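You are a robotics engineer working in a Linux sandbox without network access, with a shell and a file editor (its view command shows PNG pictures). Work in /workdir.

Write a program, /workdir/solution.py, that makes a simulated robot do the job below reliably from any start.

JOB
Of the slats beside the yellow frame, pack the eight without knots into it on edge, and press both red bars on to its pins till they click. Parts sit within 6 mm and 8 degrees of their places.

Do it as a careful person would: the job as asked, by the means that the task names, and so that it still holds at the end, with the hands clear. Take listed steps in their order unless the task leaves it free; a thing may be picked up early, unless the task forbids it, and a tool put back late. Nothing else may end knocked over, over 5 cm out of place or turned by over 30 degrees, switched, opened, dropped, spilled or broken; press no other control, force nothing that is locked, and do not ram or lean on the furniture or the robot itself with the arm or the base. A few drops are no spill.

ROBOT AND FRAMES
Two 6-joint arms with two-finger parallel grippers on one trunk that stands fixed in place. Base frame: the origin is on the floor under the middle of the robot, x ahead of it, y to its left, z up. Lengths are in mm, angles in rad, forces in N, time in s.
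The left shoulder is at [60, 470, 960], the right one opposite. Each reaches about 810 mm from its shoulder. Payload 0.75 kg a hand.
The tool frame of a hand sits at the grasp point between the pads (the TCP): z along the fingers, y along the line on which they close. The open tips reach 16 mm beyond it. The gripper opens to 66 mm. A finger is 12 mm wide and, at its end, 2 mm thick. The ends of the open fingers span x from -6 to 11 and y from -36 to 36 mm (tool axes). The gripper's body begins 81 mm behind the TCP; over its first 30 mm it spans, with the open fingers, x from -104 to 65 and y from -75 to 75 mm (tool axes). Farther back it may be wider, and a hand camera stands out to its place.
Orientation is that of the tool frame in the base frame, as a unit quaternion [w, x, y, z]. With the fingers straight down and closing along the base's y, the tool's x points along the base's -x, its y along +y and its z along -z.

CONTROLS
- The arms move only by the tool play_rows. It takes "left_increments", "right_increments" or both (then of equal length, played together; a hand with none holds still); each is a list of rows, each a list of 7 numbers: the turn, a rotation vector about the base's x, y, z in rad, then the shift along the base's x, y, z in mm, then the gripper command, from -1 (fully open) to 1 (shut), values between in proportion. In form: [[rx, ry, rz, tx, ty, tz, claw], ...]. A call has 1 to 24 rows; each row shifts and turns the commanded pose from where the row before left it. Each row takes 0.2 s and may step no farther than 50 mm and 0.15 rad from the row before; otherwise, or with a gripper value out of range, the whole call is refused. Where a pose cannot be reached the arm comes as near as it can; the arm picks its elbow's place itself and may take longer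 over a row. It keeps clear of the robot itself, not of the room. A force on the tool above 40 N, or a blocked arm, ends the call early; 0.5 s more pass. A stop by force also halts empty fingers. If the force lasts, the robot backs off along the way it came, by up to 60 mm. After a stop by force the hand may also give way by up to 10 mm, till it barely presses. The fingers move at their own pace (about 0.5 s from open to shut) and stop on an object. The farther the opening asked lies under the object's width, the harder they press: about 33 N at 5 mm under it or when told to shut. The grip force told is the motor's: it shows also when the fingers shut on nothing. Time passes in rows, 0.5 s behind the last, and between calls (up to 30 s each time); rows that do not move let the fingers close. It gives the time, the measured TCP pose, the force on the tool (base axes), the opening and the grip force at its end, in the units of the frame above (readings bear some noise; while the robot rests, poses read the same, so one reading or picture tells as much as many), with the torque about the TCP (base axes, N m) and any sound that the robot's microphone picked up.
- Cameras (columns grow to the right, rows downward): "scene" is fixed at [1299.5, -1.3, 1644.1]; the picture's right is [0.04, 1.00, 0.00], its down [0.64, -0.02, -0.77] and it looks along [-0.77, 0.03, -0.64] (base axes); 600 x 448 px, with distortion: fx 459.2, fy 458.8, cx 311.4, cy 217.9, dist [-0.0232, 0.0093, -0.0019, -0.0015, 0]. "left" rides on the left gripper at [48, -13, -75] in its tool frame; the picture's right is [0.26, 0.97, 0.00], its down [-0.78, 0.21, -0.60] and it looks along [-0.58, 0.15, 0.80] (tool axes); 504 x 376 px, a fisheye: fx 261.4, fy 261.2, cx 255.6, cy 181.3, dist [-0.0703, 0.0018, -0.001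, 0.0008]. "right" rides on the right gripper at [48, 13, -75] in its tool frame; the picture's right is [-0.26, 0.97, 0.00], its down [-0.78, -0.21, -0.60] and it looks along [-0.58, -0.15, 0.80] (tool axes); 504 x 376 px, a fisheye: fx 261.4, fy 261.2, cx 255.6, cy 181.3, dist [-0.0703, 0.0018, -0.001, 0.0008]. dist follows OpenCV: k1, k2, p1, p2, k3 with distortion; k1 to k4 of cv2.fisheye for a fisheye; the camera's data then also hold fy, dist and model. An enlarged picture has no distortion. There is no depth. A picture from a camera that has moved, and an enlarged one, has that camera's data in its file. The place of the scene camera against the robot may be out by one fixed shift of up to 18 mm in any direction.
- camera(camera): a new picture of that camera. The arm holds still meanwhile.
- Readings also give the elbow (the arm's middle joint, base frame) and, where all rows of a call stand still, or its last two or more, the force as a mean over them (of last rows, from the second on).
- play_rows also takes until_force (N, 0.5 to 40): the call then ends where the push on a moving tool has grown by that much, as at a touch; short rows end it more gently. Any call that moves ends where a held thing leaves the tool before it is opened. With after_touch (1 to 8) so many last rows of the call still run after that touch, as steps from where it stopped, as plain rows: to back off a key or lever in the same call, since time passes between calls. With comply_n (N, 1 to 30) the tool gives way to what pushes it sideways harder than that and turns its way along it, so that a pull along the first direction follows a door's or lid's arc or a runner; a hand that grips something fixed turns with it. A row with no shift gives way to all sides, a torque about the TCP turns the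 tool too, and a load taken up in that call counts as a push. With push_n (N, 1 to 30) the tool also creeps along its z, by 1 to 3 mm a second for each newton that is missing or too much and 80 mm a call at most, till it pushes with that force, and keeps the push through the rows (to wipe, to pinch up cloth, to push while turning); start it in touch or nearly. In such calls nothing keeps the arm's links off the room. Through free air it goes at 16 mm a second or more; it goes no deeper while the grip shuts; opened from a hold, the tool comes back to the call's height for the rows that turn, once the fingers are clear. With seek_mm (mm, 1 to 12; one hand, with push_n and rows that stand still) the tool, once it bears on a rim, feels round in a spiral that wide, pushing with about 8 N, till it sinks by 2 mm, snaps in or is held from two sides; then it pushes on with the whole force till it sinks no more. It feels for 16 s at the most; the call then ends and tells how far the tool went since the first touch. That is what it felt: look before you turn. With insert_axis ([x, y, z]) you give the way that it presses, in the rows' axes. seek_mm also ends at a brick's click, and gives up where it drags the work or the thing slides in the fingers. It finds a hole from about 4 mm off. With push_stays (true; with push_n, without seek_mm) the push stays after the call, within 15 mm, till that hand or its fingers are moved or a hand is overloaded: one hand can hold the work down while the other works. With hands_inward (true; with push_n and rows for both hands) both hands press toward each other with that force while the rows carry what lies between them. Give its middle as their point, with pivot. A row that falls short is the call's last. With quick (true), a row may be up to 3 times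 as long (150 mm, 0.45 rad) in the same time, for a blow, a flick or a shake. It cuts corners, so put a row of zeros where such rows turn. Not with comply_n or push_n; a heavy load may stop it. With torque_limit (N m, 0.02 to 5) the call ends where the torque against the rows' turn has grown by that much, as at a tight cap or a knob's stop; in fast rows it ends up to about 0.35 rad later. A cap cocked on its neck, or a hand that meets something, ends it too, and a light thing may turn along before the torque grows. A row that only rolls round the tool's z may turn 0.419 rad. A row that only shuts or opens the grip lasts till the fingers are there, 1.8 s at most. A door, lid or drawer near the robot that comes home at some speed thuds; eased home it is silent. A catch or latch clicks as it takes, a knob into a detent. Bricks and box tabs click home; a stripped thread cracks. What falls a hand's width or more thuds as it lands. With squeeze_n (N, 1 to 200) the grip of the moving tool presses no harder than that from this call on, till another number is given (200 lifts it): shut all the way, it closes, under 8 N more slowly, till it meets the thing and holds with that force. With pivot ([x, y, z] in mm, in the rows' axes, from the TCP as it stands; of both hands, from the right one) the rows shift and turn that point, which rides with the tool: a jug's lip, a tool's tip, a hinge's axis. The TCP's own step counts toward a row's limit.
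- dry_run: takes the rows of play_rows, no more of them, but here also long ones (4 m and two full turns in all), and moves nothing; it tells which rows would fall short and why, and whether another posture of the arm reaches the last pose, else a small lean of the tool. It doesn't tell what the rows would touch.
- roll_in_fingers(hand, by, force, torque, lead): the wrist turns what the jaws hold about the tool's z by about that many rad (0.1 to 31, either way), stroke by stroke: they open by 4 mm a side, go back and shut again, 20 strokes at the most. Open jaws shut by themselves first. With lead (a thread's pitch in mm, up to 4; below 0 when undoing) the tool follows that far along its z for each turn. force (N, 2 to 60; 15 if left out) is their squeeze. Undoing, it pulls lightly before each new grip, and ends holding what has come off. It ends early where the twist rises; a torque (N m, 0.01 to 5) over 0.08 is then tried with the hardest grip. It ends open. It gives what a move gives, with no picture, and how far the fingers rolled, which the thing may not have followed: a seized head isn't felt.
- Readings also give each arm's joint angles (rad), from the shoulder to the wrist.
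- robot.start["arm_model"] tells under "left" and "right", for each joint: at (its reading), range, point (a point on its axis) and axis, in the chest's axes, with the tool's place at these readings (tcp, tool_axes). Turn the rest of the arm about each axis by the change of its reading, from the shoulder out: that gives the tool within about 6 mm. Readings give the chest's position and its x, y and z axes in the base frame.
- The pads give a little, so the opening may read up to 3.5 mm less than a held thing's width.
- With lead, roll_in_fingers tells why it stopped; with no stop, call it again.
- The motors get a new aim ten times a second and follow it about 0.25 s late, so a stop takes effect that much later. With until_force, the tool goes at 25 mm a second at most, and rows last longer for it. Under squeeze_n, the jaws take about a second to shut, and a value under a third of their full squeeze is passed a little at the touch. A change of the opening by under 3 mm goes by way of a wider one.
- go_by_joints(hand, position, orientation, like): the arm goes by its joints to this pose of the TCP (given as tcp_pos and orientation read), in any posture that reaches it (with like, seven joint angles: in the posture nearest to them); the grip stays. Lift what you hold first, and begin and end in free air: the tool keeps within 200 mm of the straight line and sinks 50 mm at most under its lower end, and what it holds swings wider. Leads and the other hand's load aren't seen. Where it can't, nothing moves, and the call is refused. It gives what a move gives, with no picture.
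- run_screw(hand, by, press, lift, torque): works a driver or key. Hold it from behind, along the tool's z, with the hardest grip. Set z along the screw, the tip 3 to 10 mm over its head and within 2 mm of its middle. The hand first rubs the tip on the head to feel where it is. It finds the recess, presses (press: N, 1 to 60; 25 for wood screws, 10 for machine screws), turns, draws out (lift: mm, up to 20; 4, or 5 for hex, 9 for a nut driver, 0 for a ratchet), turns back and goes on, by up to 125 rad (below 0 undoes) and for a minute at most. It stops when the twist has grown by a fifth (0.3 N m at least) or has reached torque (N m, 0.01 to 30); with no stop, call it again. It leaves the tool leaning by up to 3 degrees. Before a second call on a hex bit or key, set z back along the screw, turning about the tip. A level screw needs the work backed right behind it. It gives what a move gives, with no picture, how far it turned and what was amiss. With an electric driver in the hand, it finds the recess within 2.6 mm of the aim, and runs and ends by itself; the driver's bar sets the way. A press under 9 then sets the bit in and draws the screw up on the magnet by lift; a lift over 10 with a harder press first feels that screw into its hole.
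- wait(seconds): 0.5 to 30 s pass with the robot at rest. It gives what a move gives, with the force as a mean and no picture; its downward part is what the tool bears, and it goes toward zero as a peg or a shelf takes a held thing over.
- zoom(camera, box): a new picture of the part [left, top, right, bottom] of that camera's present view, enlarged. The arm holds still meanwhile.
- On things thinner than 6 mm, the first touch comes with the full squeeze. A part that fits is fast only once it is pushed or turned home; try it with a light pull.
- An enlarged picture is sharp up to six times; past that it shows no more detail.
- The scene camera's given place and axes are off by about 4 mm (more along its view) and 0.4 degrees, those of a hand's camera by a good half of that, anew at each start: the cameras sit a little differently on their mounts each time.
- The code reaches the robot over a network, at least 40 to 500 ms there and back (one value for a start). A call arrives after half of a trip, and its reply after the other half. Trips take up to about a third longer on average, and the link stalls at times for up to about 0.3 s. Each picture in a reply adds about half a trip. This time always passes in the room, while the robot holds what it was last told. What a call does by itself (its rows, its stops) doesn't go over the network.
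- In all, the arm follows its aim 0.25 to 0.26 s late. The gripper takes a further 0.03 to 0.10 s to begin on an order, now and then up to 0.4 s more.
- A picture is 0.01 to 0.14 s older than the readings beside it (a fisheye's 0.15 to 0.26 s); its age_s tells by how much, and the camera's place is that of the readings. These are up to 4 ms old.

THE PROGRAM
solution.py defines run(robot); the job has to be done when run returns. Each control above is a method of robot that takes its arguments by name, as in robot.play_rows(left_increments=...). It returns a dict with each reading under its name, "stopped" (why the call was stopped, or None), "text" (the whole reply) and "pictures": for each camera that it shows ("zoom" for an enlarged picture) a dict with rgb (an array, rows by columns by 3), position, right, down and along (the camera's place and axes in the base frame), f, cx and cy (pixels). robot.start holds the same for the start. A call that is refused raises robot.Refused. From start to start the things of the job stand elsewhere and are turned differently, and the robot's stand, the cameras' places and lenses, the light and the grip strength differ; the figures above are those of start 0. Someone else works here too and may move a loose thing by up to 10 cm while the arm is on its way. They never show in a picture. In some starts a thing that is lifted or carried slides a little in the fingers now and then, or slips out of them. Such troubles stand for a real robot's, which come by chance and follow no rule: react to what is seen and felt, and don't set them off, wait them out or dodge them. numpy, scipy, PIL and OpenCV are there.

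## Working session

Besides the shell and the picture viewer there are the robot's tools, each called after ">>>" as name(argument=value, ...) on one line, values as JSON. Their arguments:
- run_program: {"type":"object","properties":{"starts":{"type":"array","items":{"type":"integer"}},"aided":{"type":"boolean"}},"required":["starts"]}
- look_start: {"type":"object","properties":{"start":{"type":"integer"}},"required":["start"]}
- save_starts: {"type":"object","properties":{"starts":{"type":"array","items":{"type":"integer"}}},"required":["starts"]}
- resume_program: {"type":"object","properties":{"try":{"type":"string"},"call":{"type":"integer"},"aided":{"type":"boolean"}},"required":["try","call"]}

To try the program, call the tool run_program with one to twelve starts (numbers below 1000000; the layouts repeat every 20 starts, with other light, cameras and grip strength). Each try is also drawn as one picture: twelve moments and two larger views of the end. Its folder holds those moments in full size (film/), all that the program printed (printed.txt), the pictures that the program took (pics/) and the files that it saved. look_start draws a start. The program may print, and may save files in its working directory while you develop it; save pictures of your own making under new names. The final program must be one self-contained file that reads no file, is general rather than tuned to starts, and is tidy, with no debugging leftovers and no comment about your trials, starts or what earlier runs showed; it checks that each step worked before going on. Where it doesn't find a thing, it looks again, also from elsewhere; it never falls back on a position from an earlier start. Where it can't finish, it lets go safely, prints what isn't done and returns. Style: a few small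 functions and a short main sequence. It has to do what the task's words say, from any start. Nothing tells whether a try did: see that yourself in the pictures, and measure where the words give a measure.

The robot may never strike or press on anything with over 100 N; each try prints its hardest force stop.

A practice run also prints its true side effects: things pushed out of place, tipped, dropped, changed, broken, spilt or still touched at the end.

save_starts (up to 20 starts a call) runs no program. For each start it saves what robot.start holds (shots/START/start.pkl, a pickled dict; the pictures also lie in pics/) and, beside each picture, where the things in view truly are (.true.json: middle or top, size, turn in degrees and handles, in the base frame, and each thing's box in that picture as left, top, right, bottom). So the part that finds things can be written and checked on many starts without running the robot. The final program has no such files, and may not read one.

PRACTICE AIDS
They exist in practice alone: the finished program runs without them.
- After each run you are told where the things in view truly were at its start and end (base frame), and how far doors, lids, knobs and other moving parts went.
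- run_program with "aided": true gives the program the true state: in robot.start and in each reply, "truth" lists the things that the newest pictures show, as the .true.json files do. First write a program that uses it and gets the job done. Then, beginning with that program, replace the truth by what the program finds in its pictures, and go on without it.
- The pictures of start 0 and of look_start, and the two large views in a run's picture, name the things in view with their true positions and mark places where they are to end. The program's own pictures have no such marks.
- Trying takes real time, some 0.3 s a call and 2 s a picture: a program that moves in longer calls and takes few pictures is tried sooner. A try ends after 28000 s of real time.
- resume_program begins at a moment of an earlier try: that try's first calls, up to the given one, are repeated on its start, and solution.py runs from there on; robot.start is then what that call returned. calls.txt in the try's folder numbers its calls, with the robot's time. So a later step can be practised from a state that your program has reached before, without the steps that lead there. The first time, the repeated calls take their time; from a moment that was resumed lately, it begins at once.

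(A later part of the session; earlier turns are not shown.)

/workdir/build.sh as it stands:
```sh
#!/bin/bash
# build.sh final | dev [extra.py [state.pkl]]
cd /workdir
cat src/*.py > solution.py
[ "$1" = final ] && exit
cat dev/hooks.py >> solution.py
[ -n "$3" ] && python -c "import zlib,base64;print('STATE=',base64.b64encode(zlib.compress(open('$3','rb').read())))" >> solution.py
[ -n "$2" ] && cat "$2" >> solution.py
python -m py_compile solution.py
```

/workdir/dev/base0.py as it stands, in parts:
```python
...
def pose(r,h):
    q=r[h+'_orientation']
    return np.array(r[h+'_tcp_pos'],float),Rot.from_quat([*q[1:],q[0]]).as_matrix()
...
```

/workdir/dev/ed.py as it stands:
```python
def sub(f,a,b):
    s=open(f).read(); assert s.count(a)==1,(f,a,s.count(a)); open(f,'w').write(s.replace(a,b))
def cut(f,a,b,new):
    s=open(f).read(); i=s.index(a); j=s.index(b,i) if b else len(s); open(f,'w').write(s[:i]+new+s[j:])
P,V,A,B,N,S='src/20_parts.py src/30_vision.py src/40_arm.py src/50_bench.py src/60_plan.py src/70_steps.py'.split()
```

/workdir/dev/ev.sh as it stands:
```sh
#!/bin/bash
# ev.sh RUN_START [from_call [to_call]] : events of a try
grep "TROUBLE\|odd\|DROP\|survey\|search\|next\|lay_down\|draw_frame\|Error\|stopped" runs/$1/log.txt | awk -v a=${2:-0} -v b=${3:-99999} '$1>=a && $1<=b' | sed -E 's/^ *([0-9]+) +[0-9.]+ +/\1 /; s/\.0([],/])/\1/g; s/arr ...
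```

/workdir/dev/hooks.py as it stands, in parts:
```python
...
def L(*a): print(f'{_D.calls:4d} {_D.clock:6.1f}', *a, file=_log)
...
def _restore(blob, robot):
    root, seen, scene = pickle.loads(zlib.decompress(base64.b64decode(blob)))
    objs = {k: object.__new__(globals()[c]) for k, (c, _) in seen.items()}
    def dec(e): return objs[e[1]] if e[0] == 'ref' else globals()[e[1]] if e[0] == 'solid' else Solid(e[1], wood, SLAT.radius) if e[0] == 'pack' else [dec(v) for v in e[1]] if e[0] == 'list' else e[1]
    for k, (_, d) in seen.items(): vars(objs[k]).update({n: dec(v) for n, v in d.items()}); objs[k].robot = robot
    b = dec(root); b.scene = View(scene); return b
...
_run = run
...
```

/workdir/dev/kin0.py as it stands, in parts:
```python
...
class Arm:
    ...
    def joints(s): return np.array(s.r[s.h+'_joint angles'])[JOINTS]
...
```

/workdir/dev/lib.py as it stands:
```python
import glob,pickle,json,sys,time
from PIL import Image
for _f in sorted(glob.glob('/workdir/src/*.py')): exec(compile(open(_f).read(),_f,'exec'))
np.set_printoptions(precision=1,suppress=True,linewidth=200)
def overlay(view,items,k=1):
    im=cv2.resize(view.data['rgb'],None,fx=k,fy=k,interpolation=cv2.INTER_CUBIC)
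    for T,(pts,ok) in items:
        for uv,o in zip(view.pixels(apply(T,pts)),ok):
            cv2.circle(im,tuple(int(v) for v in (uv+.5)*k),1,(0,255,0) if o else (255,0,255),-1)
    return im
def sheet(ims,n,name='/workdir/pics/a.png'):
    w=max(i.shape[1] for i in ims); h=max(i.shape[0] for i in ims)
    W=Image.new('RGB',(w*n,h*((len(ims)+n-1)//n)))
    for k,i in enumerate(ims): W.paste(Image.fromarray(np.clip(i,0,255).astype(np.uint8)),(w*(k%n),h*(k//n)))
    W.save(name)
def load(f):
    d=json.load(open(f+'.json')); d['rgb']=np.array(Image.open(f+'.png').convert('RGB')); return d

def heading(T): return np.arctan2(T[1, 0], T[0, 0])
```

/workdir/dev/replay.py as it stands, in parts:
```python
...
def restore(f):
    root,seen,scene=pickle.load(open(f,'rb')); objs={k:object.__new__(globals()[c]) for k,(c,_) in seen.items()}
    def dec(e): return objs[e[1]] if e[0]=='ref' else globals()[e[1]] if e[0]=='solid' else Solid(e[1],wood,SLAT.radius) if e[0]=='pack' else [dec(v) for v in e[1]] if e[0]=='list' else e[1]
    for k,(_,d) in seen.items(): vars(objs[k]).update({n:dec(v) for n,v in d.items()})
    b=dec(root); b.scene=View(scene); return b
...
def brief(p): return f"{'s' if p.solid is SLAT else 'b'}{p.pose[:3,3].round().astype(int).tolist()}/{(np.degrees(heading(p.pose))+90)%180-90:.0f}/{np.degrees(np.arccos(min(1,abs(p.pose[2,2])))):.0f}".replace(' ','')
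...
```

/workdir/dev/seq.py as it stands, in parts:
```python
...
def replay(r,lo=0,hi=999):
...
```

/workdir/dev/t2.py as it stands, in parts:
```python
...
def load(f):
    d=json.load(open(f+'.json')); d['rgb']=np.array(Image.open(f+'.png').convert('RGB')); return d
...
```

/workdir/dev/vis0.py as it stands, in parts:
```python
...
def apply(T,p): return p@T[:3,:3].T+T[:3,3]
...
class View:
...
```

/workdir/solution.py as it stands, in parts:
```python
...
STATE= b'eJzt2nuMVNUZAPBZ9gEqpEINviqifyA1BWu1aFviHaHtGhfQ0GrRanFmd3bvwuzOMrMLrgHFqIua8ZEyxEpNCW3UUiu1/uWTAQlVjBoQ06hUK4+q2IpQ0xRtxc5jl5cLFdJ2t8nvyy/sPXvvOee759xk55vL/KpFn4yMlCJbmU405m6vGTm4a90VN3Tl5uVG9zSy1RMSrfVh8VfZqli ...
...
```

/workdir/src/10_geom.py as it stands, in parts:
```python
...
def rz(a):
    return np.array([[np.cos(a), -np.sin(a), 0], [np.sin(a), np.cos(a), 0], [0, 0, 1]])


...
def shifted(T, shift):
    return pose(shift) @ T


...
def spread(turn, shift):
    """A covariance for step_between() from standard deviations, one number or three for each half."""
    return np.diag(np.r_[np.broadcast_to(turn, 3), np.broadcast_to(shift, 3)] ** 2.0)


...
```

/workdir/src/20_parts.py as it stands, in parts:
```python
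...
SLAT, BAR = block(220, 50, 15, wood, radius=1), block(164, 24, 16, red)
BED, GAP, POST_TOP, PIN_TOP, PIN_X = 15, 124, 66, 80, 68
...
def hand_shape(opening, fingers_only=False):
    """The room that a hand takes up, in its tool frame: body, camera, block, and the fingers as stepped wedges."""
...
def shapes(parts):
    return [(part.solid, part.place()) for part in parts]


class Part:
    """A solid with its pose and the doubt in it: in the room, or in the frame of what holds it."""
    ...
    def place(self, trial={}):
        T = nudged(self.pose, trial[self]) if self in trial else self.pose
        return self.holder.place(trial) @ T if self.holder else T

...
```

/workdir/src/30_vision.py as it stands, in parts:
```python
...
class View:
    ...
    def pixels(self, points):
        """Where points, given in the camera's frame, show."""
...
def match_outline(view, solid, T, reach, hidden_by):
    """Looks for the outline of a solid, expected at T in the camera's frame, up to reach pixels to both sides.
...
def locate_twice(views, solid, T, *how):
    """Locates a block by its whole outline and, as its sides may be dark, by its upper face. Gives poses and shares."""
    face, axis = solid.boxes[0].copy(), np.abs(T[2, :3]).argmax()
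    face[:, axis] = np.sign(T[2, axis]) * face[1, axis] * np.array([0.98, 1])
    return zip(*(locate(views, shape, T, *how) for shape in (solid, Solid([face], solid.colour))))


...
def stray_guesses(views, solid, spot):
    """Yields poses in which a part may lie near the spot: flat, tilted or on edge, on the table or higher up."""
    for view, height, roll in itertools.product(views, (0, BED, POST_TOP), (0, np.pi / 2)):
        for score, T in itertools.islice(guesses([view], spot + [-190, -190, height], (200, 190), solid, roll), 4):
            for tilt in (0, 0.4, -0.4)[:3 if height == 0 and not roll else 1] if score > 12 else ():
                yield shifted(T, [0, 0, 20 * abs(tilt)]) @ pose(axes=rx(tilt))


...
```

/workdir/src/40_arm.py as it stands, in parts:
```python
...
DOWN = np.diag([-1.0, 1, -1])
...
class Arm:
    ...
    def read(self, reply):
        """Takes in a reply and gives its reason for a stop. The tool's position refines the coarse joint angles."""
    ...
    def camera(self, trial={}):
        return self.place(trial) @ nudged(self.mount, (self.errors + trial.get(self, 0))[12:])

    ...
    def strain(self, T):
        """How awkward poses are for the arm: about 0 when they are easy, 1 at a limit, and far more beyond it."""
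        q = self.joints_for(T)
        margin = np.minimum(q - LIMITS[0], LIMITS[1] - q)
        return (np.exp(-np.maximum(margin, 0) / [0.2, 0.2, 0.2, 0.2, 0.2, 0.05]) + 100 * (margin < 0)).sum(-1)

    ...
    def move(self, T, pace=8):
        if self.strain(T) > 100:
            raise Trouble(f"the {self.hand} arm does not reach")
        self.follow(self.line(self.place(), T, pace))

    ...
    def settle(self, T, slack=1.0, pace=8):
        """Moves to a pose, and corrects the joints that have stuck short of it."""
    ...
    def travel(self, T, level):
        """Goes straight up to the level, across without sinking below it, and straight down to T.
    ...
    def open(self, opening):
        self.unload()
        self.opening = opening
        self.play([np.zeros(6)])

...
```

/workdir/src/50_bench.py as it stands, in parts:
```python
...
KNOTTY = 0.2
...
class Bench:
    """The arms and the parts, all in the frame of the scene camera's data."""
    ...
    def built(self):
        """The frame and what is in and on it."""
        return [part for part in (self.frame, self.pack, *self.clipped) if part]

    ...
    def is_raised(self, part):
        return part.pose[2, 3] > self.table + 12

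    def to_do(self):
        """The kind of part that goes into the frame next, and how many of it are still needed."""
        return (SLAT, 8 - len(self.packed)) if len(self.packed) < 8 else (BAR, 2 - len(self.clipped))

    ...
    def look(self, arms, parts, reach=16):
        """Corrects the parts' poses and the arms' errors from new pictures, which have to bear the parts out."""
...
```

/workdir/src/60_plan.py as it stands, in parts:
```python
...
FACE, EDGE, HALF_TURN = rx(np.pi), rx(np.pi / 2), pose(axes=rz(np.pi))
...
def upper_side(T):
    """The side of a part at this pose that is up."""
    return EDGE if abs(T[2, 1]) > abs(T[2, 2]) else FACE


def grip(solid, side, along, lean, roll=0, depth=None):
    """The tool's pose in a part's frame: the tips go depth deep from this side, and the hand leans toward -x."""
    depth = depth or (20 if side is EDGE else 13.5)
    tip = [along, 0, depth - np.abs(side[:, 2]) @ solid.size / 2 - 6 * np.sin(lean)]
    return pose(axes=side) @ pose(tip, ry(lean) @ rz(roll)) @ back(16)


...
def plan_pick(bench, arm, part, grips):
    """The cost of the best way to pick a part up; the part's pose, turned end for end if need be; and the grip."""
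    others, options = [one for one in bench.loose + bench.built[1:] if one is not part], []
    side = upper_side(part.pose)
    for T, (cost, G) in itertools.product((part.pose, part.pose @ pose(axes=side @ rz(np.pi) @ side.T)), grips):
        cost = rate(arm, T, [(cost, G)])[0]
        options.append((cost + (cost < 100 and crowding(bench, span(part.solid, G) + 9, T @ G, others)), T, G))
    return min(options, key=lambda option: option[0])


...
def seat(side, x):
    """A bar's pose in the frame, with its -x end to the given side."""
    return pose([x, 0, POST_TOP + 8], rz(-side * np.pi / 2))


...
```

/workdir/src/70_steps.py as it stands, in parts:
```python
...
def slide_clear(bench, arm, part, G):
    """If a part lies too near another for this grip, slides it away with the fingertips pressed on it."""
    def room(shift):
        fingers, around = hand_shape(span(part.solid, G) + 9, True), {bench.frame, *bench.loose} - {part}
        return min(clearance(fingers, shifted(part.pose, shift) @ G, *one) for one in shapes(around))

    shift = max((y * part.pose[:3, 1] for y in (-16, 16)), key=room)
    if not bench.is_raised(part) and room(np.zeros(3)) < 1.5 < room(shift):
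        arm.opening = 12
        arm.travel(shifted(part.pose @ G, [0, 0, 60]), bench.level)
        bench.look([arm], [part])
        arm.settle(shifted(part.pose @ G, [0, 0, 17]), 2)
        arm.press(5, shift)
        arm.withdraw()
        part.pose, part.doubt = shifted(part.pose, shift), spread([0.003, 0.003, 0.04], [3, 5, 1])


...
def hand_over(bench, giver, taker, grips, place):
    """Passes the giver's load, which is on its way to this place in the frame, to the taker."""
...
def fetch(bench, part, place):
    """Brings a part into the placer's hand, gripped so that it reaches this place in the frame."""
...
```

```bash
cd /workdir && ./build.sh final; ls runs | tail -3; cut -c1-200 runs/030_start228/log.txt | head -70; ls runs/030_start228 runs/030_start228/pics | head -80
```

```text
028_start230
028_start231
030_start228
   6 1470.6 look001 calibrate l 118/140 194/214 ends 48/51 cam [ 0.6 -1.3 -3.3 -0.2  5.8 12.6] frame[-0.   0.1  0.  -0.  -0.   0. ]
   9 1476.5 look002 calibrate l 172/191 197/214 ends 91/94 cam [ 0.1 -0.2  0.1 -0.5  1.  -1.1] frame[-0.   0.1 -0.   0.  -0.   0.1]
  12 1481.8 look003 calibrate l 127/135 198/214 ends 53/53 cam [ 0.1 -0.  -0.  -0.1  0.3 -0.2] frame[-0.   0.   0.   0.  -0.   0.1]
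  19 1500.6 look004 calibrate r 62/107 198/214 ends 44/44 cam [ 1.6 -2.8  3.6 -2.5  3.2 16.9] frame[-0.   0.  -0.  -0.1  0.   0. ]
  22 1506.5 look005 calibrate r 73/118 198/214 ends 49/53 cam [-0.  -0.4  0.2 -0.   2.4 -1.6] frame[-0.  0.  0. -0. -0.  0.]
  25 1511.8 look006 calibrate r 114/132 188/204 ends 44/44 cam [-1.   0.   0.2 -2.1  7.8 -0.7] frame[-0.   0.   0.   0.1 -0.1  0.1]
  41 1540.9 search 440 6
  42 1540.9 survey [0, 2, 2] [386.   88.3 812.8] -2.4
  42 1540.9 loose bar [417.3 457.9 819.5] [-0. -0.  1.] 0
  42 1540.9 loose slat [ 401.4 -124.1  820.3] [-0. -0.  1.] 0.43892103
  42 1540.9 loose slat [405.9 396.2 820.5] [-0. -0.  1.] 0.38848132
  42 1540.9 loose bar [ 363.8 -500.   821. ] [-0. -0.  1.] 0
  42 1540.9 next bar [417.3 457.9 819.5] 0 1 
  42 1540.9 == clip 8
  42 1540.9 == pick 8 left
  46 1553.8 look007 pick l 177/183 149/151 ends 97/105 cam [-0.9 -0.2  0.   0.2  0.1 -2.3] bar[-1.  -0.1 -0.1 -0.2  0.6 -0.3]
  47 1556.8   move l [-0.  -0.1 -0.3  0.6 -0.2  0.7] F [ 1.9 -0.7  3.1] w 32.7
  49 1556.8 look008 pick l 161/162 140/143 ends 88/92 cam [ 0.1  0.   0.   0.2 -0.4 -0.1] bar[ 0.   0.  -0.  -0.2  0.2 -0.2]
  51 1560.3   settle l 2 [-0.1  0.1  0.3 -0.5 -0.5 -1.6]
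  52 1562.2   move l [-0.1  0.1 -0.1 -0.1 -0.1 -0.2] F [1.1 0.1 3. ] w 32.7
  54 1562.2 look009 pick l 151/152 118/120 ends 85/88 cam [ 0.3 -0.1 -0.1  0.3  0.1  0.6] bar[ 0.2  0.   0.  -0.3  0.3 -0.3]
  55 1564.5   shut l 23.2 20.0 [ 0.1  0.  -0.  -0.2 -0.2 -0.6]
  56 1566.4   move l [-0.1 -0.3 -0.2  0.6  0.2  1.4] F [ 1.   0.4 -5.5] w 23.2
  60 1574.5 look010 press_on l 120/124 128/135 22/33 183/195 81/93 71/76 ends 85/96 44/44 69/82 cam [ 0.1  0.7 -0.   3.1  0.6  2.4] bar[ 0.   0.6 -0.  -2.   0.1  1.3] frame[-0.   0.1 -0.   0.   0.   0
  60 1574.5      in frame [ 69.1   0.8 102.2] [-0.4 -0.1  0.4]
  60 1574.5      truth [ -3.1 -54.1  41. ]0/90 [  0.4 -39.   41. ]0/90 [ -0.2 -24.   41. ]0/90 [ 1.3 -9.  41. ]0/90 [ 70.    0.4 104. ]-90/1 [-0.2  6.  41. ]0/90 [ 0.3 21.  41. ]0/90 [-0.3 36.  41. ]0
  61 1577.6   settle l 1 [ 0.1  0.2  0.  -0.5  0.5 -1.6]
  63 1577.6 look011 press_on l 125/128 134/139 20/25 188/198 85/97 71/77 ends 89/97 44/44 65/80 cam [ 0.   0.  -0.  -0.  -0.   0.1] bar[-0.  -0.  -0.   0.   0.   0.1] frame[-0.   0.1  0.  -0.2  0.  -0
  63 1577.6      in frame [67.7  0.2 91.6] [0.1 0.1 0. ]
  63 1577.6      truth [ -3.1 -54.1  41. ]0/90 [  0.4 -39.   41. ]0/90 [ -0.2 -24.   41. ]0/90 [ 1.3 -9.  41. ]0/90 [68.1 -0.6 93. ]-90/1 [-0.2  6.  41. ]0/90 [ 0.3 21.  41. ]0/90 [-0.3 36.  41. ]0/90
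  66 1582.1   settle l 3 [ 0.3  0.2 -0.1 -0.6  1.2 -2.2]
  67 1584.0   move l [ 0.2  0.3 -0.2 -0.1  0.8 -0.6] F [ 0.5 -1.1  2.5] w 23.2
  68 1586.3 REPLY play_rows ['heard: snap']
  69 1587.4   open l 40.1 [ 0.2 -0.1 -0.1 -0.3  0.1 -3.9]
  73 1598.6 next bar [ 363.8 -500.   821. ] -1 0 
  73 1598.6 == clip 8
  73 1598.6 == pick 8 right
  77 1606.3 look012 pick try0/3 r 53/94 99/102 ends 36/56 cam [ 0.5  0.6 -0.  -2.2  9.8 -3.3] bar[-0.   0.   0.1  0.5 -0.  -0.1]
  78 1609.4   move r [-0.2 -0.2 -0.5  0.5 -0.1  0.9] F [ 1.6 -0.3  3.9] w 33.6
  80 1609.4 look013 pick try0/3 r 93/105 78/81 ends 50/64 cam [ 0.  -0.1  0.3 -0.5  0.4 -2.4] bar[-0.   0.  -0.   0.2  0.2  0.1]
  83 1614.1   settle r 3 [-0.   0.3 -0.2 -0.4  0.2 -0.9]
  84 1616.0   move r [-0.  -0.1 -0.1  0.9  0.5  1.2] F [2.6 0.4 3.2] w 33.6
  86 1616.0 look014 pick try0/3 r 83/96 26/29 ends 38/53 cam [-0.   0.   0.1  0.4  0.1  0.2] bar[-0.   0.  -0.1  0.   0.2  0. ]
  87 1618.2   shut r 23.0 19.8 [-0.1  0.   0.2 -0.2 -0.3 -0.5]
  88 1620.1   move r [-0.1 -0.5 -0.1  2.2 -0.6  2.7] F [ 2.4  0.2 -4.9] w 23.0
  88 1620.1 == hand_over 8 right left
  95 1635.9 look015 hand_over try1/3 l 160/175 55/68 65/106 ends 44/101 cam [  0.3   0.4   0.3 -13.8   1.9   3.6] bar[ -0.1  -0.2   0.1 -11.6   0.   -1.7]
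  96 1640.5   settle l 1 [ 0.4  0.1  0.1  0.5  0.1 -1.4]
  98 1640.5 look016 hand_over l 140/150 97/114 ends 79/92 cam [ 0.2 -0.3  0.1 -1.1 -0.5  0.5] bar[-0.   0.2  0.1 -1.3 -0.  -0.2]
 101 1645.2   settle l 3 [ 0.4  0.  -0.  -0.3  0.4 -2.6]
 102 1646.5   shut l 23.0 20.0 [-0.   0.   0.  -0.2  0.2  0.3]
 103 1647.4   open r 39.3 [ 0.2 -0.1 -0.1  0.9  2.2  0.8]
 104 1650.3   move r [-0.  -0.3 -0.1 -0.3  0.5  0.8] F [ 0.9  1.2 -5.3] w 39.3
 110 1664.0 look017 press_on l 137/145 124/125 6/6 183/197 75/87 78/82 66/68 110/122 ends 169/192 44/44 49/61 169/192 cam [-0.   0.5 -0.1  1.4  0.2 -1.2] bar[ 0.1  0.5 -0.   0.5  0.1 -0.9] frame[-0.  
 110 1664.0      in frame [-68.8   0.4 109. ] [-0.1  0.3 -0.3]
 110 1664.0      truth [ -3.1 -54.1  41. ]0/90 [  0.4 -39.   41. ]0/90 [ -0.2 -24.   41. ]0/90 [ 1.3 -9.  41. ]0/90 [68.   0.4 75. ]-90/0 [-68.1   0.6 110. ]89/1 [-0.2  6.  41. ]0/90 [ 0.3 21.  41. ]0
 115 1671.9   settle l 5 [ 0.1  0.4  0.4 -0.8  0.9 -2. ]
 117 1671.9 look018 press_on l 135/145 122/123 5/5 181/194 66/78 68/71 37/39 105/122 ends 140/168 44/44 34/46 140/168 cam [-0.  -0.1  0.  -0.2  0.1  0.1] bar[ 0.  -0.1  0.   0.1  0.   0.1] frame[-0.  
 117 1671.9      in frame [-68.7   0.5  91.1] [0.2 0.4 0.3]
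 117 1671.9      truth [ -3.1 -54.1  41. ]0/90 [  0.4 -39.   41. ]0/90 [ -0.2 -24.   41. ]0/90 [ 1.3 -9.  41. ]0/90 [68.   0.4 75. ]-90/0 [-68.1   0.6  91. ]-90/1 [-0.2  6.  41. ]0/90 [ 0.3 21.  41. ]
 122 1678.7   settle l 5 [ 0.1 -0.5 -0.2  0.6 -0.3 -0.6]
 123 1680.8   move l [ 0.1 -0.2 -0.1 -0.   0.2 -0.4] F [ 0.6 -1.5  2.9] w 23.0
 124 1683.1 REPLY play_rows ['heard: snap']
 125 1684.2   open l 40.0 [ 0.5 -0.3 -0.2  0.3  1.1 -3.3]
 128 1692.6 END
runs/030_start228:
calls.txt
film
film.png
joints.txt
log.txt
look001.jpg
look002.jpg
look003.jpg
look004.jpg
look005.jpg
look006.jpg
look007.jpg
look008.jpg
look009.jpg
look010.jpg
look011.jpg
look012.jpg
look013.jpg
look014.jpg
look015.jpg
look016.jpg
look017.jpg
look018.jpg
pics
pre001.pkl
pre002.pkl
pre003.pkl
pre004.pkl
pre005.pkl
pre006.pkl
pre007.pkl
pre008.pkl
pre009.pkl
pre010.pkl
pre011.pkl
pre012.pkl
pre013.pkl
pre014.pkl
pre015.pkl
pre016.pkl
pre017.pkl
pre018.pkl
printed.txt
solution.py
state_42.pkl
state_73.pkl
survey41.jpg

runs/030_start228/pics:
725_scene.json
725_scene.png
726_zoom.json
726_zoom.png
729_left.json
729_left.png
730_zoom.json
730_zoom.png
732_left.json
732_left.png
733_zoom.json
733_zoom.png
735_left.json
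735_left.png
736_zoom.json
736_zoom.png
742_right.json
742_right.png
743_zoom.json
743_zoom.png
745_right.json
745_right.png
746_zoom.json
746_zoom.png
748_right.json
748_right.png
749_zoom.json
749_zoom.png
754_scene.json
754_scene.png
```

```bash
cd /workdir
python - <<'E'
exec(open('dev/ed.py').read())
sub(N,'''    """The cost of the best way to pick a part up; the part's pose, turned end for end if need be; and the grip."""
    others, options = [one for one in bench.loose + bench.built[1:] if one is not part], []
    side = upper_side(part.pose)
''','''    """The cost of the best way to pick a part up; the part's pose, turned end for end if need be; and the grip.

    A part that stands on edge may also be taken higher up, which keeps the fingers above its neighbours.
    """
    others, options = [one for one in bench.loose + bench.built[1:] if one is not part], []
    side = upper_side(part.pose)
    grips = grips + [(cost + 2, shifted(G, -12 * side[:, 2])) for cost, G in grips if side is EDGE]
''')
sub(S,'''    """If a part lies too near another for this grip, slides it away with the fingertips pressed on it."""''',
'''    """If a part lies flat and too near another for this grip, slides it away with the fingertips pressed on it."""''')
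sub(S,'''    if not bench.is_raised(part) and room(np.zeros(3)) < 1.5 < room(shift):''',
'''    if upper_side(part.pose) is FACE and not bench.is_raised(part) and room(np.zeros(3)) < 1.5 < room(shift):''')
E
cat > dev/stage.py <<'E'

# ---- experiment: puts a bar down in awkward places, and lets the program get it back
def _put(bench, bar, T, push=None):
    arm = bench.placer
    if abs(T[2, 1]) > 0.9:
        hand_over(bench, arm, bench.helper, [(0, grip(BAR, FACE, -0.4 * 164, lean, depth=21)) for lean in (0.6, 0.9, 1.2)], seat(1, PIN_X))
        hand_over(bench, bench.helper, arm, [(0, grip(BAR, EDGE, -10, 0.2, depth=12))], seat(1, PIN_X))
    T = min((T, T @ pose(axes=upper_side(T) @ rz(np.pi) @ upper_side(T).T)), key=lambda T: arm.strain(T @ inv(bar.pose)))
    arm.travel(shifted(T, [0, 0, 30]) @ inv(bar.pose), bench.level)
    try: bench.look([arm], [bar])
    except Trouble: pass
    arm.settle(shifted(T, [0, 0, 1]) @ inv(bar.pose)); arm.open(arm.width + 7); arm.move(shifted(arm.place(), [0, 0, 60]))
    if push is not None:
        way = np.array([0, np.sign(push), 0]); tip = pose(T[:3, 3] * [1, 1, 0] + [0, 0, bench.table + 19] - 30 * way, DOWN); half = 8 if abs(T[2, 1]) > 0.9 else 12
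        arm.opening = 0; arm.move(shifted(tip, [0, 0, 60])); arm.settle(tip); arm.settle(shifted(tip, (30 - half - 4 + abs(push)) * way), 1, 3); arm.move(tip); arm.move(shifted(tip, [0, 0, 70]))
def clip(bench, bar):
    L('== clip (staging)')
    try: fetch(bench, bar, seat(1, PIN_X))
    except Trouble as t: L('TROUBLE fetch', t); raise
    if not CASES: L('DROP none left'); raise SystemError
    name, make, push = CASES.pop(0); K = max(bench.rejects, key=lambda p: p.pose[1, 3]).pose; K = pose([*K[:2, 3], bench.table], rz((heading(K) + 1.57) % np.pi - 1.57))
    L('DROP staging', name); _put(bench, bar, make(K, bench.frame.pose), push); bench.surveyed = False; bar.pose = shifted(bar.pose, [10, 20, 80])
def main(robot):
    b = _restore(STATE, robot)
    for a in b.arms: a.read(robot.start); a.aim = None
    b.rejects = [p for p in b.loose if p.knots > KNOTTY]; b.surveyed = False
    Bench.__new__ = lambda cls, robot: b; Bench.__init__ = lambda *a: None
    _run(robot)
CASES = [
    ('edge beside', lambda K, F: K @ pose([0, 40, 12], EDGE), -5),
    ('flat beside', lambda K, F: K @ pose([10, 48, 8]), -10),
    ('rolled on its edge', lambda K, F: K @ pose([0, 29, 24]), None),
    ('across', lambda K, F: K @ pose([20, 45, 25], rz(0.6)), None),
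    ('on the pack', lambda K, F: F @ pose([0, 10, 76], rz(0.4)), None),
    ('by the frame', lambda K, F: F @ pose([0, 93, 8]), None),
    ('leaning on the pack', lambda K, F: F @ pose([0, 90, 77], rz(1.3)), None),
]
E
./build.sh dev dev/stage.py runs/030_start228/state_42.pkl
```

```text
(no output)
```

>>> resume_program(try="028_start228", call=670, aided=true)

```text
start 228: the program ran to its end; ended at 2142 s after 382 calls; force stops 0; side effects: none; picture: runs/031_start228/film.png
truly, at the start (base frame, mm): pack frame middle [387.0, 82.0, 840.0], turned -92.0 degrees; clean short slat middle [421.0, 219.0, 807.0], turned 178.0 degrees; clean short slat middle [509.0, 321.0, 807.0], turned 1.0 degrees; clean short slat middle [377.0, 486.0, 807.0], turned 2.0 degrees; clean short slat middle [403.0, 566.0, 807.0], turned -4.0 degrees; clean short slat middle [377.0, -61.0, 807.0], turned 1.0 degrees; clean short slat middle [381.0, -199.0, 807.0], turned 180.0 degrees; clean short slat middle [421.0, -286.0, 807.0], turned -1.0 degrees; clean short slat middle [386.0, -373.0, 807.0], turned 1.0 degrees; keeper bar middle [361.0, 662.0, 808.0], turned 180.0 degrees; keeper bar middle [369.0, -504.0, 808.0], turned -1.0 degrees; knotty short slat middle [403.0, -130.0, 807.0], turned 1.0 degrees; meter on key middle [578.0, -170.0, 825.0], slid to -0.0 (shut 0.0, open 2.0); rubber stamp middle [580.0, -260.0, 839.0], turned -82.0 degrees; moisture meter middle [610.0, -170.0, 813.0], turned -90.0 degrees; knotty short slat middle [403.0, 392.0, 807.0], turned 0.0 degrees
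truly, at the end (base frame, mm): pack frame middle [387.0, 82.0, 840.0], turned -92.0 degrees; clean short slat middle [382.0, 28.0, 841.0], turned 178.0 degrees; clean short slat middle [386.0, 58.0, 841.0], turned -2.0 degrees; clean short slat middle [387.0, 88.0, 841.0], turned -2.0 degrees; clean short slat middle [388.0, 118.0, 841.0], turned -2.0 degrees; clean short slat middle [386.0, 43.0, 841.0], turned -2.0 degrees; clean short slat middle [388.0, 73.0, 841.0], turned 178.0 degrees; clean short slat middle [388.0, 103.0, 841.0], turned -2.0 degrees; clean short slat middle [389.0, 134.0, 841.0], turned -2.0 degrees; keeper bar middle [405.0, 424.0, 814.0], turned 0.0 degrees; keeper bar middle [369.0, -504.0, 808.0], turned -1.0 degrees; knotty short slat middle [404.0, 387.0, 807.0], turned 0.0 degrees; knotty short slat middle [403.0, -130.0, 807.0], turned 1.0 degrees; wood crumb middle [584.0, 462.0, 802.0], turned -68.0 degrees; rubber stamp middle [580.0, -260.0, 839.0], turned -82.0 degrees; ink pad middle [620.0, -370.0, 808.0], turned -90.0 degrees
truly, parts that move: meter on key slides from 0 (shut) to 2 (open) mm: -0 at the start, -0 to -0 on the way, -0 at the end
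A step failed: a part is not where it was expected.
A step failed: a part is not where it was expected.
A step failed: a part is not where it was expected.
A step failed: a part is not where it was expected.
A step failed: a part is not where it was expected.
A step failed: a part is not where it was expected.
A step failed: a part is not where it was expected.
Not done: only 8 of 8 slats are packed and 0 of 2 bars are on.
```

```bash
cd /workdir && ./build.sh final; dev/ev.sh 031_start228; awk '$1>=120 && $1<=215' runs/031_start228/log.txt | cut -c1-190
```

```text
13 survey [0, 2, 2] [386.2 88.2 812.9] -2.4
13 next bar [419.5 456.8 820.8] 0 0 
26 DROP staging edge beside
s456:4 94 odd kee[405, 419, 812]/0/90
94 survey [0, 2, 2] [386.2 88.2 812.9] -2.4
94 next bar [406.9 423.6 824.7] -1 89 
146 DROP staging flat beside
177 survey [0, 2, 2] [386.2 88.2 812.9] -2.4
177 next bar [422.3 431.1 820.9] -1 0 
198 DROP staging rolled on its edge
219 odd kee[405, 424, 814]/0/42
219 survey [0, 2, 2] [386.2 88.2 812.9] -2.4
219 next bar [401.8 426.7 821. ] -1 0 
222 TROUBLE fetch a part is not where it was expected
241 odd kee[405, 424, 814]/0/42
241 survey [0, 2, 2] [386.2 88.2 813. ] -2.4
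241 next bar [401.9 426.6 821. ] -1 0 
244 TROUBLE fetch a part is not where it was expected
s427:0 267 odd kee[405, 424, 814]/0/42
267 survey [0, 2, 2] [386.2 88.2 813. ] -2.4
267 next bar [401.9 426.6 821. ] -1 0 
270 TROUBLE fetch a part is not where it was expected
s427:0 293 odd kee[405, 424, 814]/0/42
293 survey [0, 2, 2] [386.2 88.2 813. ] -2.4
293 next bar [401.8 426.6 821. ] -1 0 
296 TROUBLE fetch a part is not where it was expected
s427:0 319 odd kee[405, 424, 814]/0/42
319 survey [0, 2, 2] [386.2 88.2 813. ] -2.4
319 next bar [401.9 426.6 821. ] -1 0 
322 TROUBLE fetch a part is not where it was expected
s427:0 345 odd kee[405, 424, 814]/0/42
345 survey [0, 2, 2] [386.2 88.2 813. ] -2.4
345 next bar [401.8 426.6 821. ] -1 0 
348 TROUBLE fetch a part is not where it was expected
s427:0 371 odd kee[405, 424, 814]/0/42
371 survey [0, 2, 2] [386.2 88.2 813. ] -2.4
371 next bar [402.2 426.6 821. ] -1 0 
374 TROUBLE fetch a part is not where it was expected
 120 1685.8 look013 hand_over r 111/121 117/120 ends 65/77 cam [ 0.6  0.1  0.1  1.1 -1.8 -0.1] bar[ 0.3 -0.   0.1 -0.2  0.   0.1]
 122 1689.5   settle r 2 [-0.2  0.2 -0.2  0.4  0.1 -1.3]
 123 1690.8   shut r 23.1 19.6 [ 0.1  0.  -0.  -0.   0.  -0.1]
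 124 1691.9   open l 31.3 [-0.  -0.  -0.1 -0.2 -1.2 -0.6]
 125 1694.8   move l [ 0.1 -0.2 -0.3 -0.7  2.2 -1.9] F [  6.3 -11.7  -0.7] w 31.3
 127 1705.1 == hand_over 8 right left
 134 1720.4 look014 hand_over l 138/146 82/86 107/114 ends 93/108 cam [-0.3 -0.2  1.4 -1.6  0.5  0.6] bar[-0.6  0.2  0.4  0.3  0.1 -0. ]
 135 1724.2   settle l 1 [-0.  -0.1  0.1  0.6  0.7 -0.1]
 137 1724.2 look015 hand_over l 142/145 79/90 ends 62/68 cam [ 0.2 -0.1  0.1 -0.3 -0.   0.6] bar[ 0.   0.1  0.  -0.1 -0.   0.1]
 142 1731.2   settle l 5 [ 0.3 -0.1 -0.5 -0.2  1.2 -2.4]
 143 1732.5   shut l 23.0 19.5 [0.  0.1 0.1 0.1 0.  0.2]
 144 1733.6   open r 39.0 [-0.   0.4 -0.1 -2.1 -0.1 -3.8]
 145 1736.5   move r [-0.5 -0.2  0.1  0.5 -0.6 -0.1] F [-0.2  0.2 -5.1] w 39.0
 146 1741.9 DROP staging flat beside
 150 1751.2 look016 _put l 130/134 93/111 ends 81/87 cam [ 0.1 -0.2 -0.3 -1.   0.2 -0.6] bar[ 0.1 -0.2 -0.2  0.9  0.3 -0. ]
 155 1758.5   settle l 5 [-0.4 -0.5 -0.2  2.4 -1.1 -0.1]
 156 1759.7   open l 30.1 [ 0.1 -0.   0.2  0.2 -0.2 -0. ]
 157 1762.4   move l [-0.  -0.8  0.   2.1  0.4  2.8] F [ 0.4 -0.1 -6.3] w 30.1
 158 1766.7   move l [ 0.   0.3  0.  -1.1  1.   1.6] F [ 8.4 -1.6 -1.3] w 0.0
 162 1772.9   settle l 4 [-0.   0.5  0.  -2.5  0.2 -1.3]
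 164 1776.9   settle l 2 [ 0.2  0.1 -0.1 -0.2  0.6 -0.4]
 165 1778.7   move l [ 0.1 -0.3  0.2  0.3 -0.3  2.5] F [ 6.1 -0.2 -2.7] w 0.0
 166 1781.6   move l [ 0.  -0.6  0.4  1.8  0.6  2.4] F [ 0.6  0.1 -5.2] w 0.0
 177 1787.7 survey [0, 2, 2] [386.2  88.2 812.9] -2.4
 177 1787.7 next bar [422.3 431.1 820.9] -1 0 
 177 1787.7 == clip (staging)
 181 1804.6 look017 slide_clear try0/3 l 105/110 89/150 ends 60/80 cam [ 0.1  0.2 -0.2 -1.4  0.8  0.8] bar[ 0.   0.1  0.1 -0.9  0.  -0.4]
 182 1807.9   settle l 1 [-0.2  0.  -0.2 -0.4  0.2 -0.5]
 184 1812.4 == pick 8 left
 188 1816.0 look018 pick l 139/177 98/150 ends 92/107 cam [ -0.1   0.   -1.6   0.1 -10.8  -0.5] bar[ -0.    0.    1.5  -0.4 -10.1  -0.1]
 189 1819.0   move l [ 0.1 -0.1 -0.2 -0.2 -0.6 -0.3] F [-0.1  0.4  2.5] w 33.2
 191 1819.0 look019 pick l 158/162 90/142 ends 81/91 cam [ 0.1  0.   0.   0.1 -0.2 -0.1] bar[ 0.   0.  -0.1  0.  -0.1 -0. ]
 193 1822.4   settle l 2 [ 0.   0.3  0.  -0.5  0.4 -0.7]
 194 1824.3   move l [-0.1 -0.1  0.2  1.5  0.3  2.6] F [1.6 0.7 6.8] w 32.4
 196 1824.3 look020 pick l 149/151 74/119 ends 80/86 cam [ 0.  -0.  -0.   0.3  0.   0.1] bar[ 0.   0.  -0.1  0.   0.1 -0. ]
 197 1826.4   shut l 23.5 19.9 [-0.  -0.1  0.  -0.1 -0.  -0.8]
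 198 1828.3   move l [-0.1 -0.6 -0.2  3.4 -1.4  2.3] F [ 0.7 -0.3 -6.5] w 23.5
 198 1828.3 DROP staging rolled on its edge
 201 1831.6 look021 _put l 127/129 93/113 ends 79/84 cam [ 0.1  0.4  0.1 -0.5  0.   1.5] bar[-0.1  0.4  0.1  0.7  0.1  1.7]
 206 1838.8   settle l 5 [-0.2 -0.3 -0.1  0.6 -1.7  1.5]
 207 1839.9   open l 30.5 [ 0.2 -0.   0.1 -0.1  0.2  0.1]
 208 1842.6   move l [-0.2 -0.9  0.2  2.4 -0.4  2.6] F [ 0.2 -1.2 -4.9] w 30.5
```

```bash
cd /workdir && cat > dev/research.py <<'E'
# replays the searches of a dev run offline: research.py RUN [call...]
exec(open('dev/replay.py').read())
def searches(r):
    d=f'runs/{r}'; log=[l.split() for l in open(d+'/log.txt')]; J=np.loadtxt(d+'/joints.txt')
    calls=[l.split() for l in open(d+'/calls.txt')]; off=len(calls)-int(log[-1][0])
    files=[f for n,f in sorted((int(os.path.basename(f).split('_')[0]),f[:-4]) for f in glob.glob(d+'/pics/*.png')) if n]
    nums=[int(w[0])-off for w in calls if w[-1] in ('camera','zoom') and int(w[0])>off]; pics=dict(zip(nums[::-1],files[::-1]))
    for i,w in enumerate(log):
        if len(w)>2 and w[2]=='search':
            c,y=int(w[0]),float(w[3]); nxt=next((v for v in log[i:] if len(v)>2 and re.fullmatch(r'look\d+',v[2])),None) or next(v for v in log[i::-1] if len(v)>2 and re.fullmatch(r'look\d+',v[2]))
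            b=restore(f'{d}/pre{nxt[2][4:]}.pkl'); b.scene=View({**b.scene.data,'rgb':np.zeros((448,600,3))})
            n=max(k for k in pics if k<c and not pics[k].endswith(('zoom','scene'))); a=next(a for a in b.arms if pics[n].endswith(a.hand))
            a.q=J[(J[:,0]<n)&(J[:,1]==a.side)][-1,16:22]; views=[View(load(pics[n-1]),b.gains['scene']),View(load(pics[n]),b.gains[a.hand])]; views[1].pose=a.camera()
            end=next((v[0] for v in log[i:] if len(v)>2 and v[2]=='survey'),None)
            yield c,b,np.array([b.row,y,b.table]),views,[*shapes(b.built),(hand_shape(66,True),a.place())],[' '.join(v[3:]) for v in log if v[0]==end and v[2]=='odd']
if __name__=='__main__':
    for c,b,spot,views,hid,odd in searches(sys.argv[1]):
        if sys.argv[2:] and str(c) not in sys.argv[2:]: continue
        solid=b.to_do()[0]; starts=list(stray_guesses(views,solid,spot)); print(c,odd,len(starts)); best=(0,)
        for s in starts:
            poses,shares=locate_twice(views,solid,s,spread([0.06,0.06,0.05],[5,5,6]),10,hid)
            print('  ',brief(Part(solid,s,0)),[brief(Part(solid,T,0)) for T in poses],np.round(shares,2).tolist()); best=max(best,(shares[0],poses[0]),key=lambda x:x[0])
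        ims=[]
        for v in views:
            T=inv(v.pose)@best[1]; p,ac,e=match_outline(v,solid,T,2.5,[]); ok=np.abs(((e-v.pixels(apply(T,p)))*ac).sum(1))<1.3; uv=v.pixels(apply(T,solid.corners)); k=4
            lo,hi=np.maximum(uv.min(0)-20,0).astype(int)*k,(uv.max(0)+20).astype(int)*k; ims.append(overlay(v,[(T,(p,ok))],k)[lo[1]:hi[1],lo[0]:hi[0]])
        sheet(ims,2)
E
python dev/research.py 031_start228 266
```

```text
266 ['kee[405.0, 424.0, 814.0]/0.0/42'] 10
   b[403,427,821]/0/0 ['b[406,426,822]/-1/0', 'b[405,425,822]/-1/3'] [0.41, 0.54]
   b[403,427,829]/0/23 ['b[405,430,831]/-1/22', 'b[404,428,825]/1/22'] [0.42, 0.4]
   b[403,427,829]/0/23 ['b[407,429,827]/-1/27', 'b[405,422,829]/-1/24'] [0.52, 0.47]
   b[411,419,825]/0/90 ['b[409,422,826]/-1/90', 'b[409,422,824]/-1/90'] [0.44, 0.44]
   b[427,413,836]/0/0 ['b[424,411,837]/-1/1', 'b[428,412,836]/-1/2'] [0.36, 0.37]
   b[437,403,840]/2/90 ['b[434,410,838]/-1/88', 'b[437,411,836]/-1/89'] [0.34, 0.45]
   b[487,365,887]/0/0 ['b[487,364,886]/-0/0', 'b[486,364,886]/0/3'] [0.02, 0.02]
   b[495,357,891]/-2/90 ['b[495,358,892]/-2/90', 'b[495,356,891]/-1/84'] [0.02, 0.01]
   b[405,433,825]/-2/90 ['b[406,433,827]/-1/89', 'b[406,430,818]/-1/90'] [0.44, 0.49]
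   b[395,431,840]/-2/90 ['b[396,424,838]/-1/90', 'b[395,432,840]/-1/90'] [0.37, 0.02]
```

View /workdir/pics/a.png

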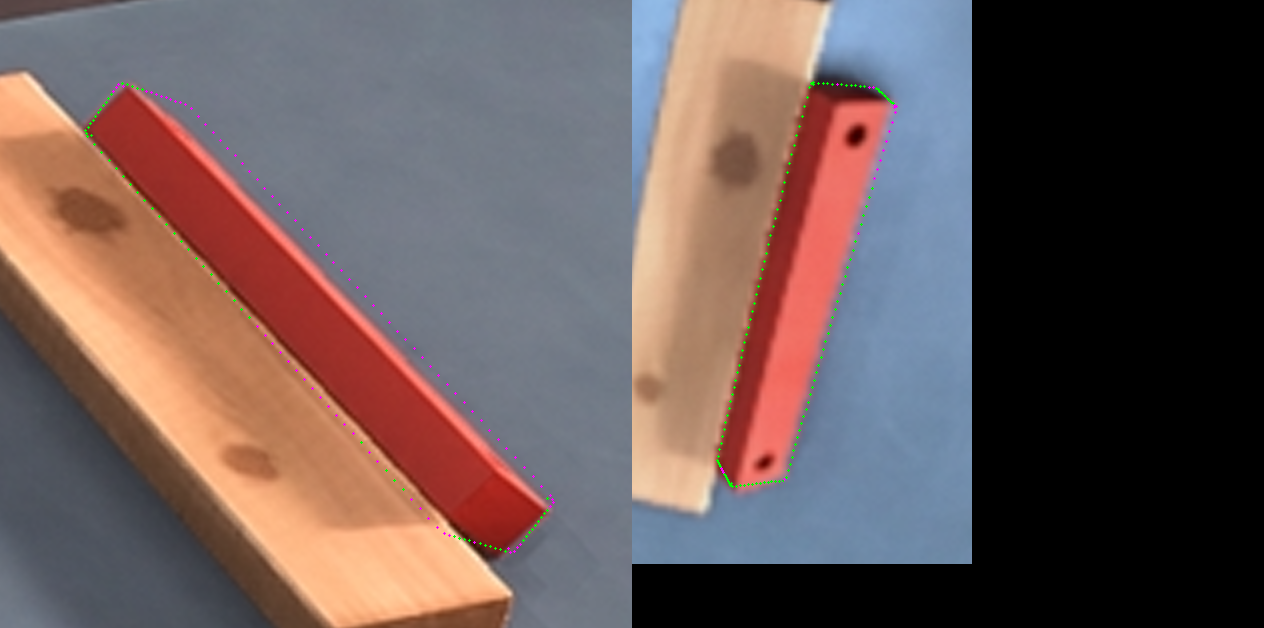

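```bash
cd /workdir && ls -d runs/*/pics | wc -l; ls runs/014_*/drop*.pkl | wc -l; grep -l "drop" dev/t*.py; ls -t dev/t*.py | head -20 | tr '\n' ' '; f=$(grep -l "drop\*" dev/t*.py | xargs ls -t | head -1); echo $f; cat $f; for d in $(ls -d runs/*/pics); do echo $d $(ls $d | wc -l); done | tail -20
```

```text
3
33
dev/t14.py
dev/t15.py
dev/t35.py dev/t34.py dev/t33.py dev/t32.py dev/t31.py dev/t29.py dev/t30.py dev/t28.py dev/t27.py dev/t26.py dev/t25.py dev/t24.py dev/t23.py dev/t22.py dev/t21.py dev/t20.py dev/t16.py dev/t19.py dev/t18.py dev/t17.py dev/t15.py
exec(open('dev/t14.py').read().split("if __name__")[0])
import multiprocessing as mp
def one(f):
    d,tr,built=setup(f); out=[]; t0=time.time()
    b=object.__new__(Bench); b.frame=Part(FRAME,d['frame'],None); b.table=d['frame'][2,3]; b.clipped=[]; b.scene=View(d["scene"]); b.rejects=[]; b.loose=[]; b.row=d['row']; b.current=None
    b.set_packed([Part(SLAT,p,None) for p in d['packed']])
    zs=[View(z) for z in d['zooms']]; it=iter(zs); b.zoom=lambda *a: next(it); used=[]
    odd=[c for t,c in tr if c[2]>b.table+12 and not (abs(c[2]-b.table-41)<2 and any(norm(apply(d['frame'],p[:3,3])-c)<6 for p in d['packed']))]
    if odd: b.current=Part(SLAT,pose(odd[-1]),None)
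    def search(solids,y):
        k=int(np.argmin([abs(h[2][1,3]-y) for h in d['hands']]))
        if k in used: return []
        used.append(k); p,C,Th,w=d['hands'][k]; v=View(p); v.pose=C; spot=np.array([b.row,np.clip(y,Th[1,3]-60,Th[1,3]+60),b.table])
        z=min(zs,key=lambda z:z.off_centre(spot))
        return [s for solid in solids for s in find_strays([z,v],solid,spot,built+[(hand_shape(66,True),Th)])]
    b.search=search; b.find_loose(); seen=set()
    for p in b.loose:
        t,e,a=nearest(p.pose,tr); dup=id(t) in seen; seen.add(id(t)); tilt=np.degrees(np.arccos(abs(p.pose[2,2])))
        bad=dup or norm(e)>7 or (p.knots>KNOTTY)!=('knotty' in t['name']) or abs(tilt-min(t.get('tilt',0),180-t.get('tilt',0)))>10
        if bad or t['centre'][2]>812: out.append(f"\n      {'BAD' if bad else 'ok '} {t['name'][:6]}{t['centre']}/{t.get('tilt')} e{e} a{a:.0f} tilt{tilt:.0f} k{p.knots:.2f}")
    miss=[t for t,c in tr if id(t) not in seen and not any(norm(apply(d['frame'],p[:3,3])-c)<6 for p in d['packed'])]
    k=[p.knots for p in b.loose if p.solid is SLAT]
    return f"{f[9:-4]} searched{used} {time.time()-t0:.0f}s knots {max(x for x in k if x<KNOTTY):.2f}/{min([x for x in k if x>KNOTTY]+[9]):.2f} "+' '.join(f"MISS {t['name'][:6]}{t['centre']}" for t in miss)+''.join(out)
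fs=[f'runs/014_start{n}.pkl' for n in sys.argv[1:]] or sorted(glob.glob('runs/014_*/drop*.pkl'))
cv2.setNumThreads(1)
with mp.get_context('fork').Pool(2) as p:
    for r in p.imap(one,fs): print(r,flush=True)
runs/002_start1/pics 1
runs/030_start228/pics 100
runs/031_start228/pics 324
```

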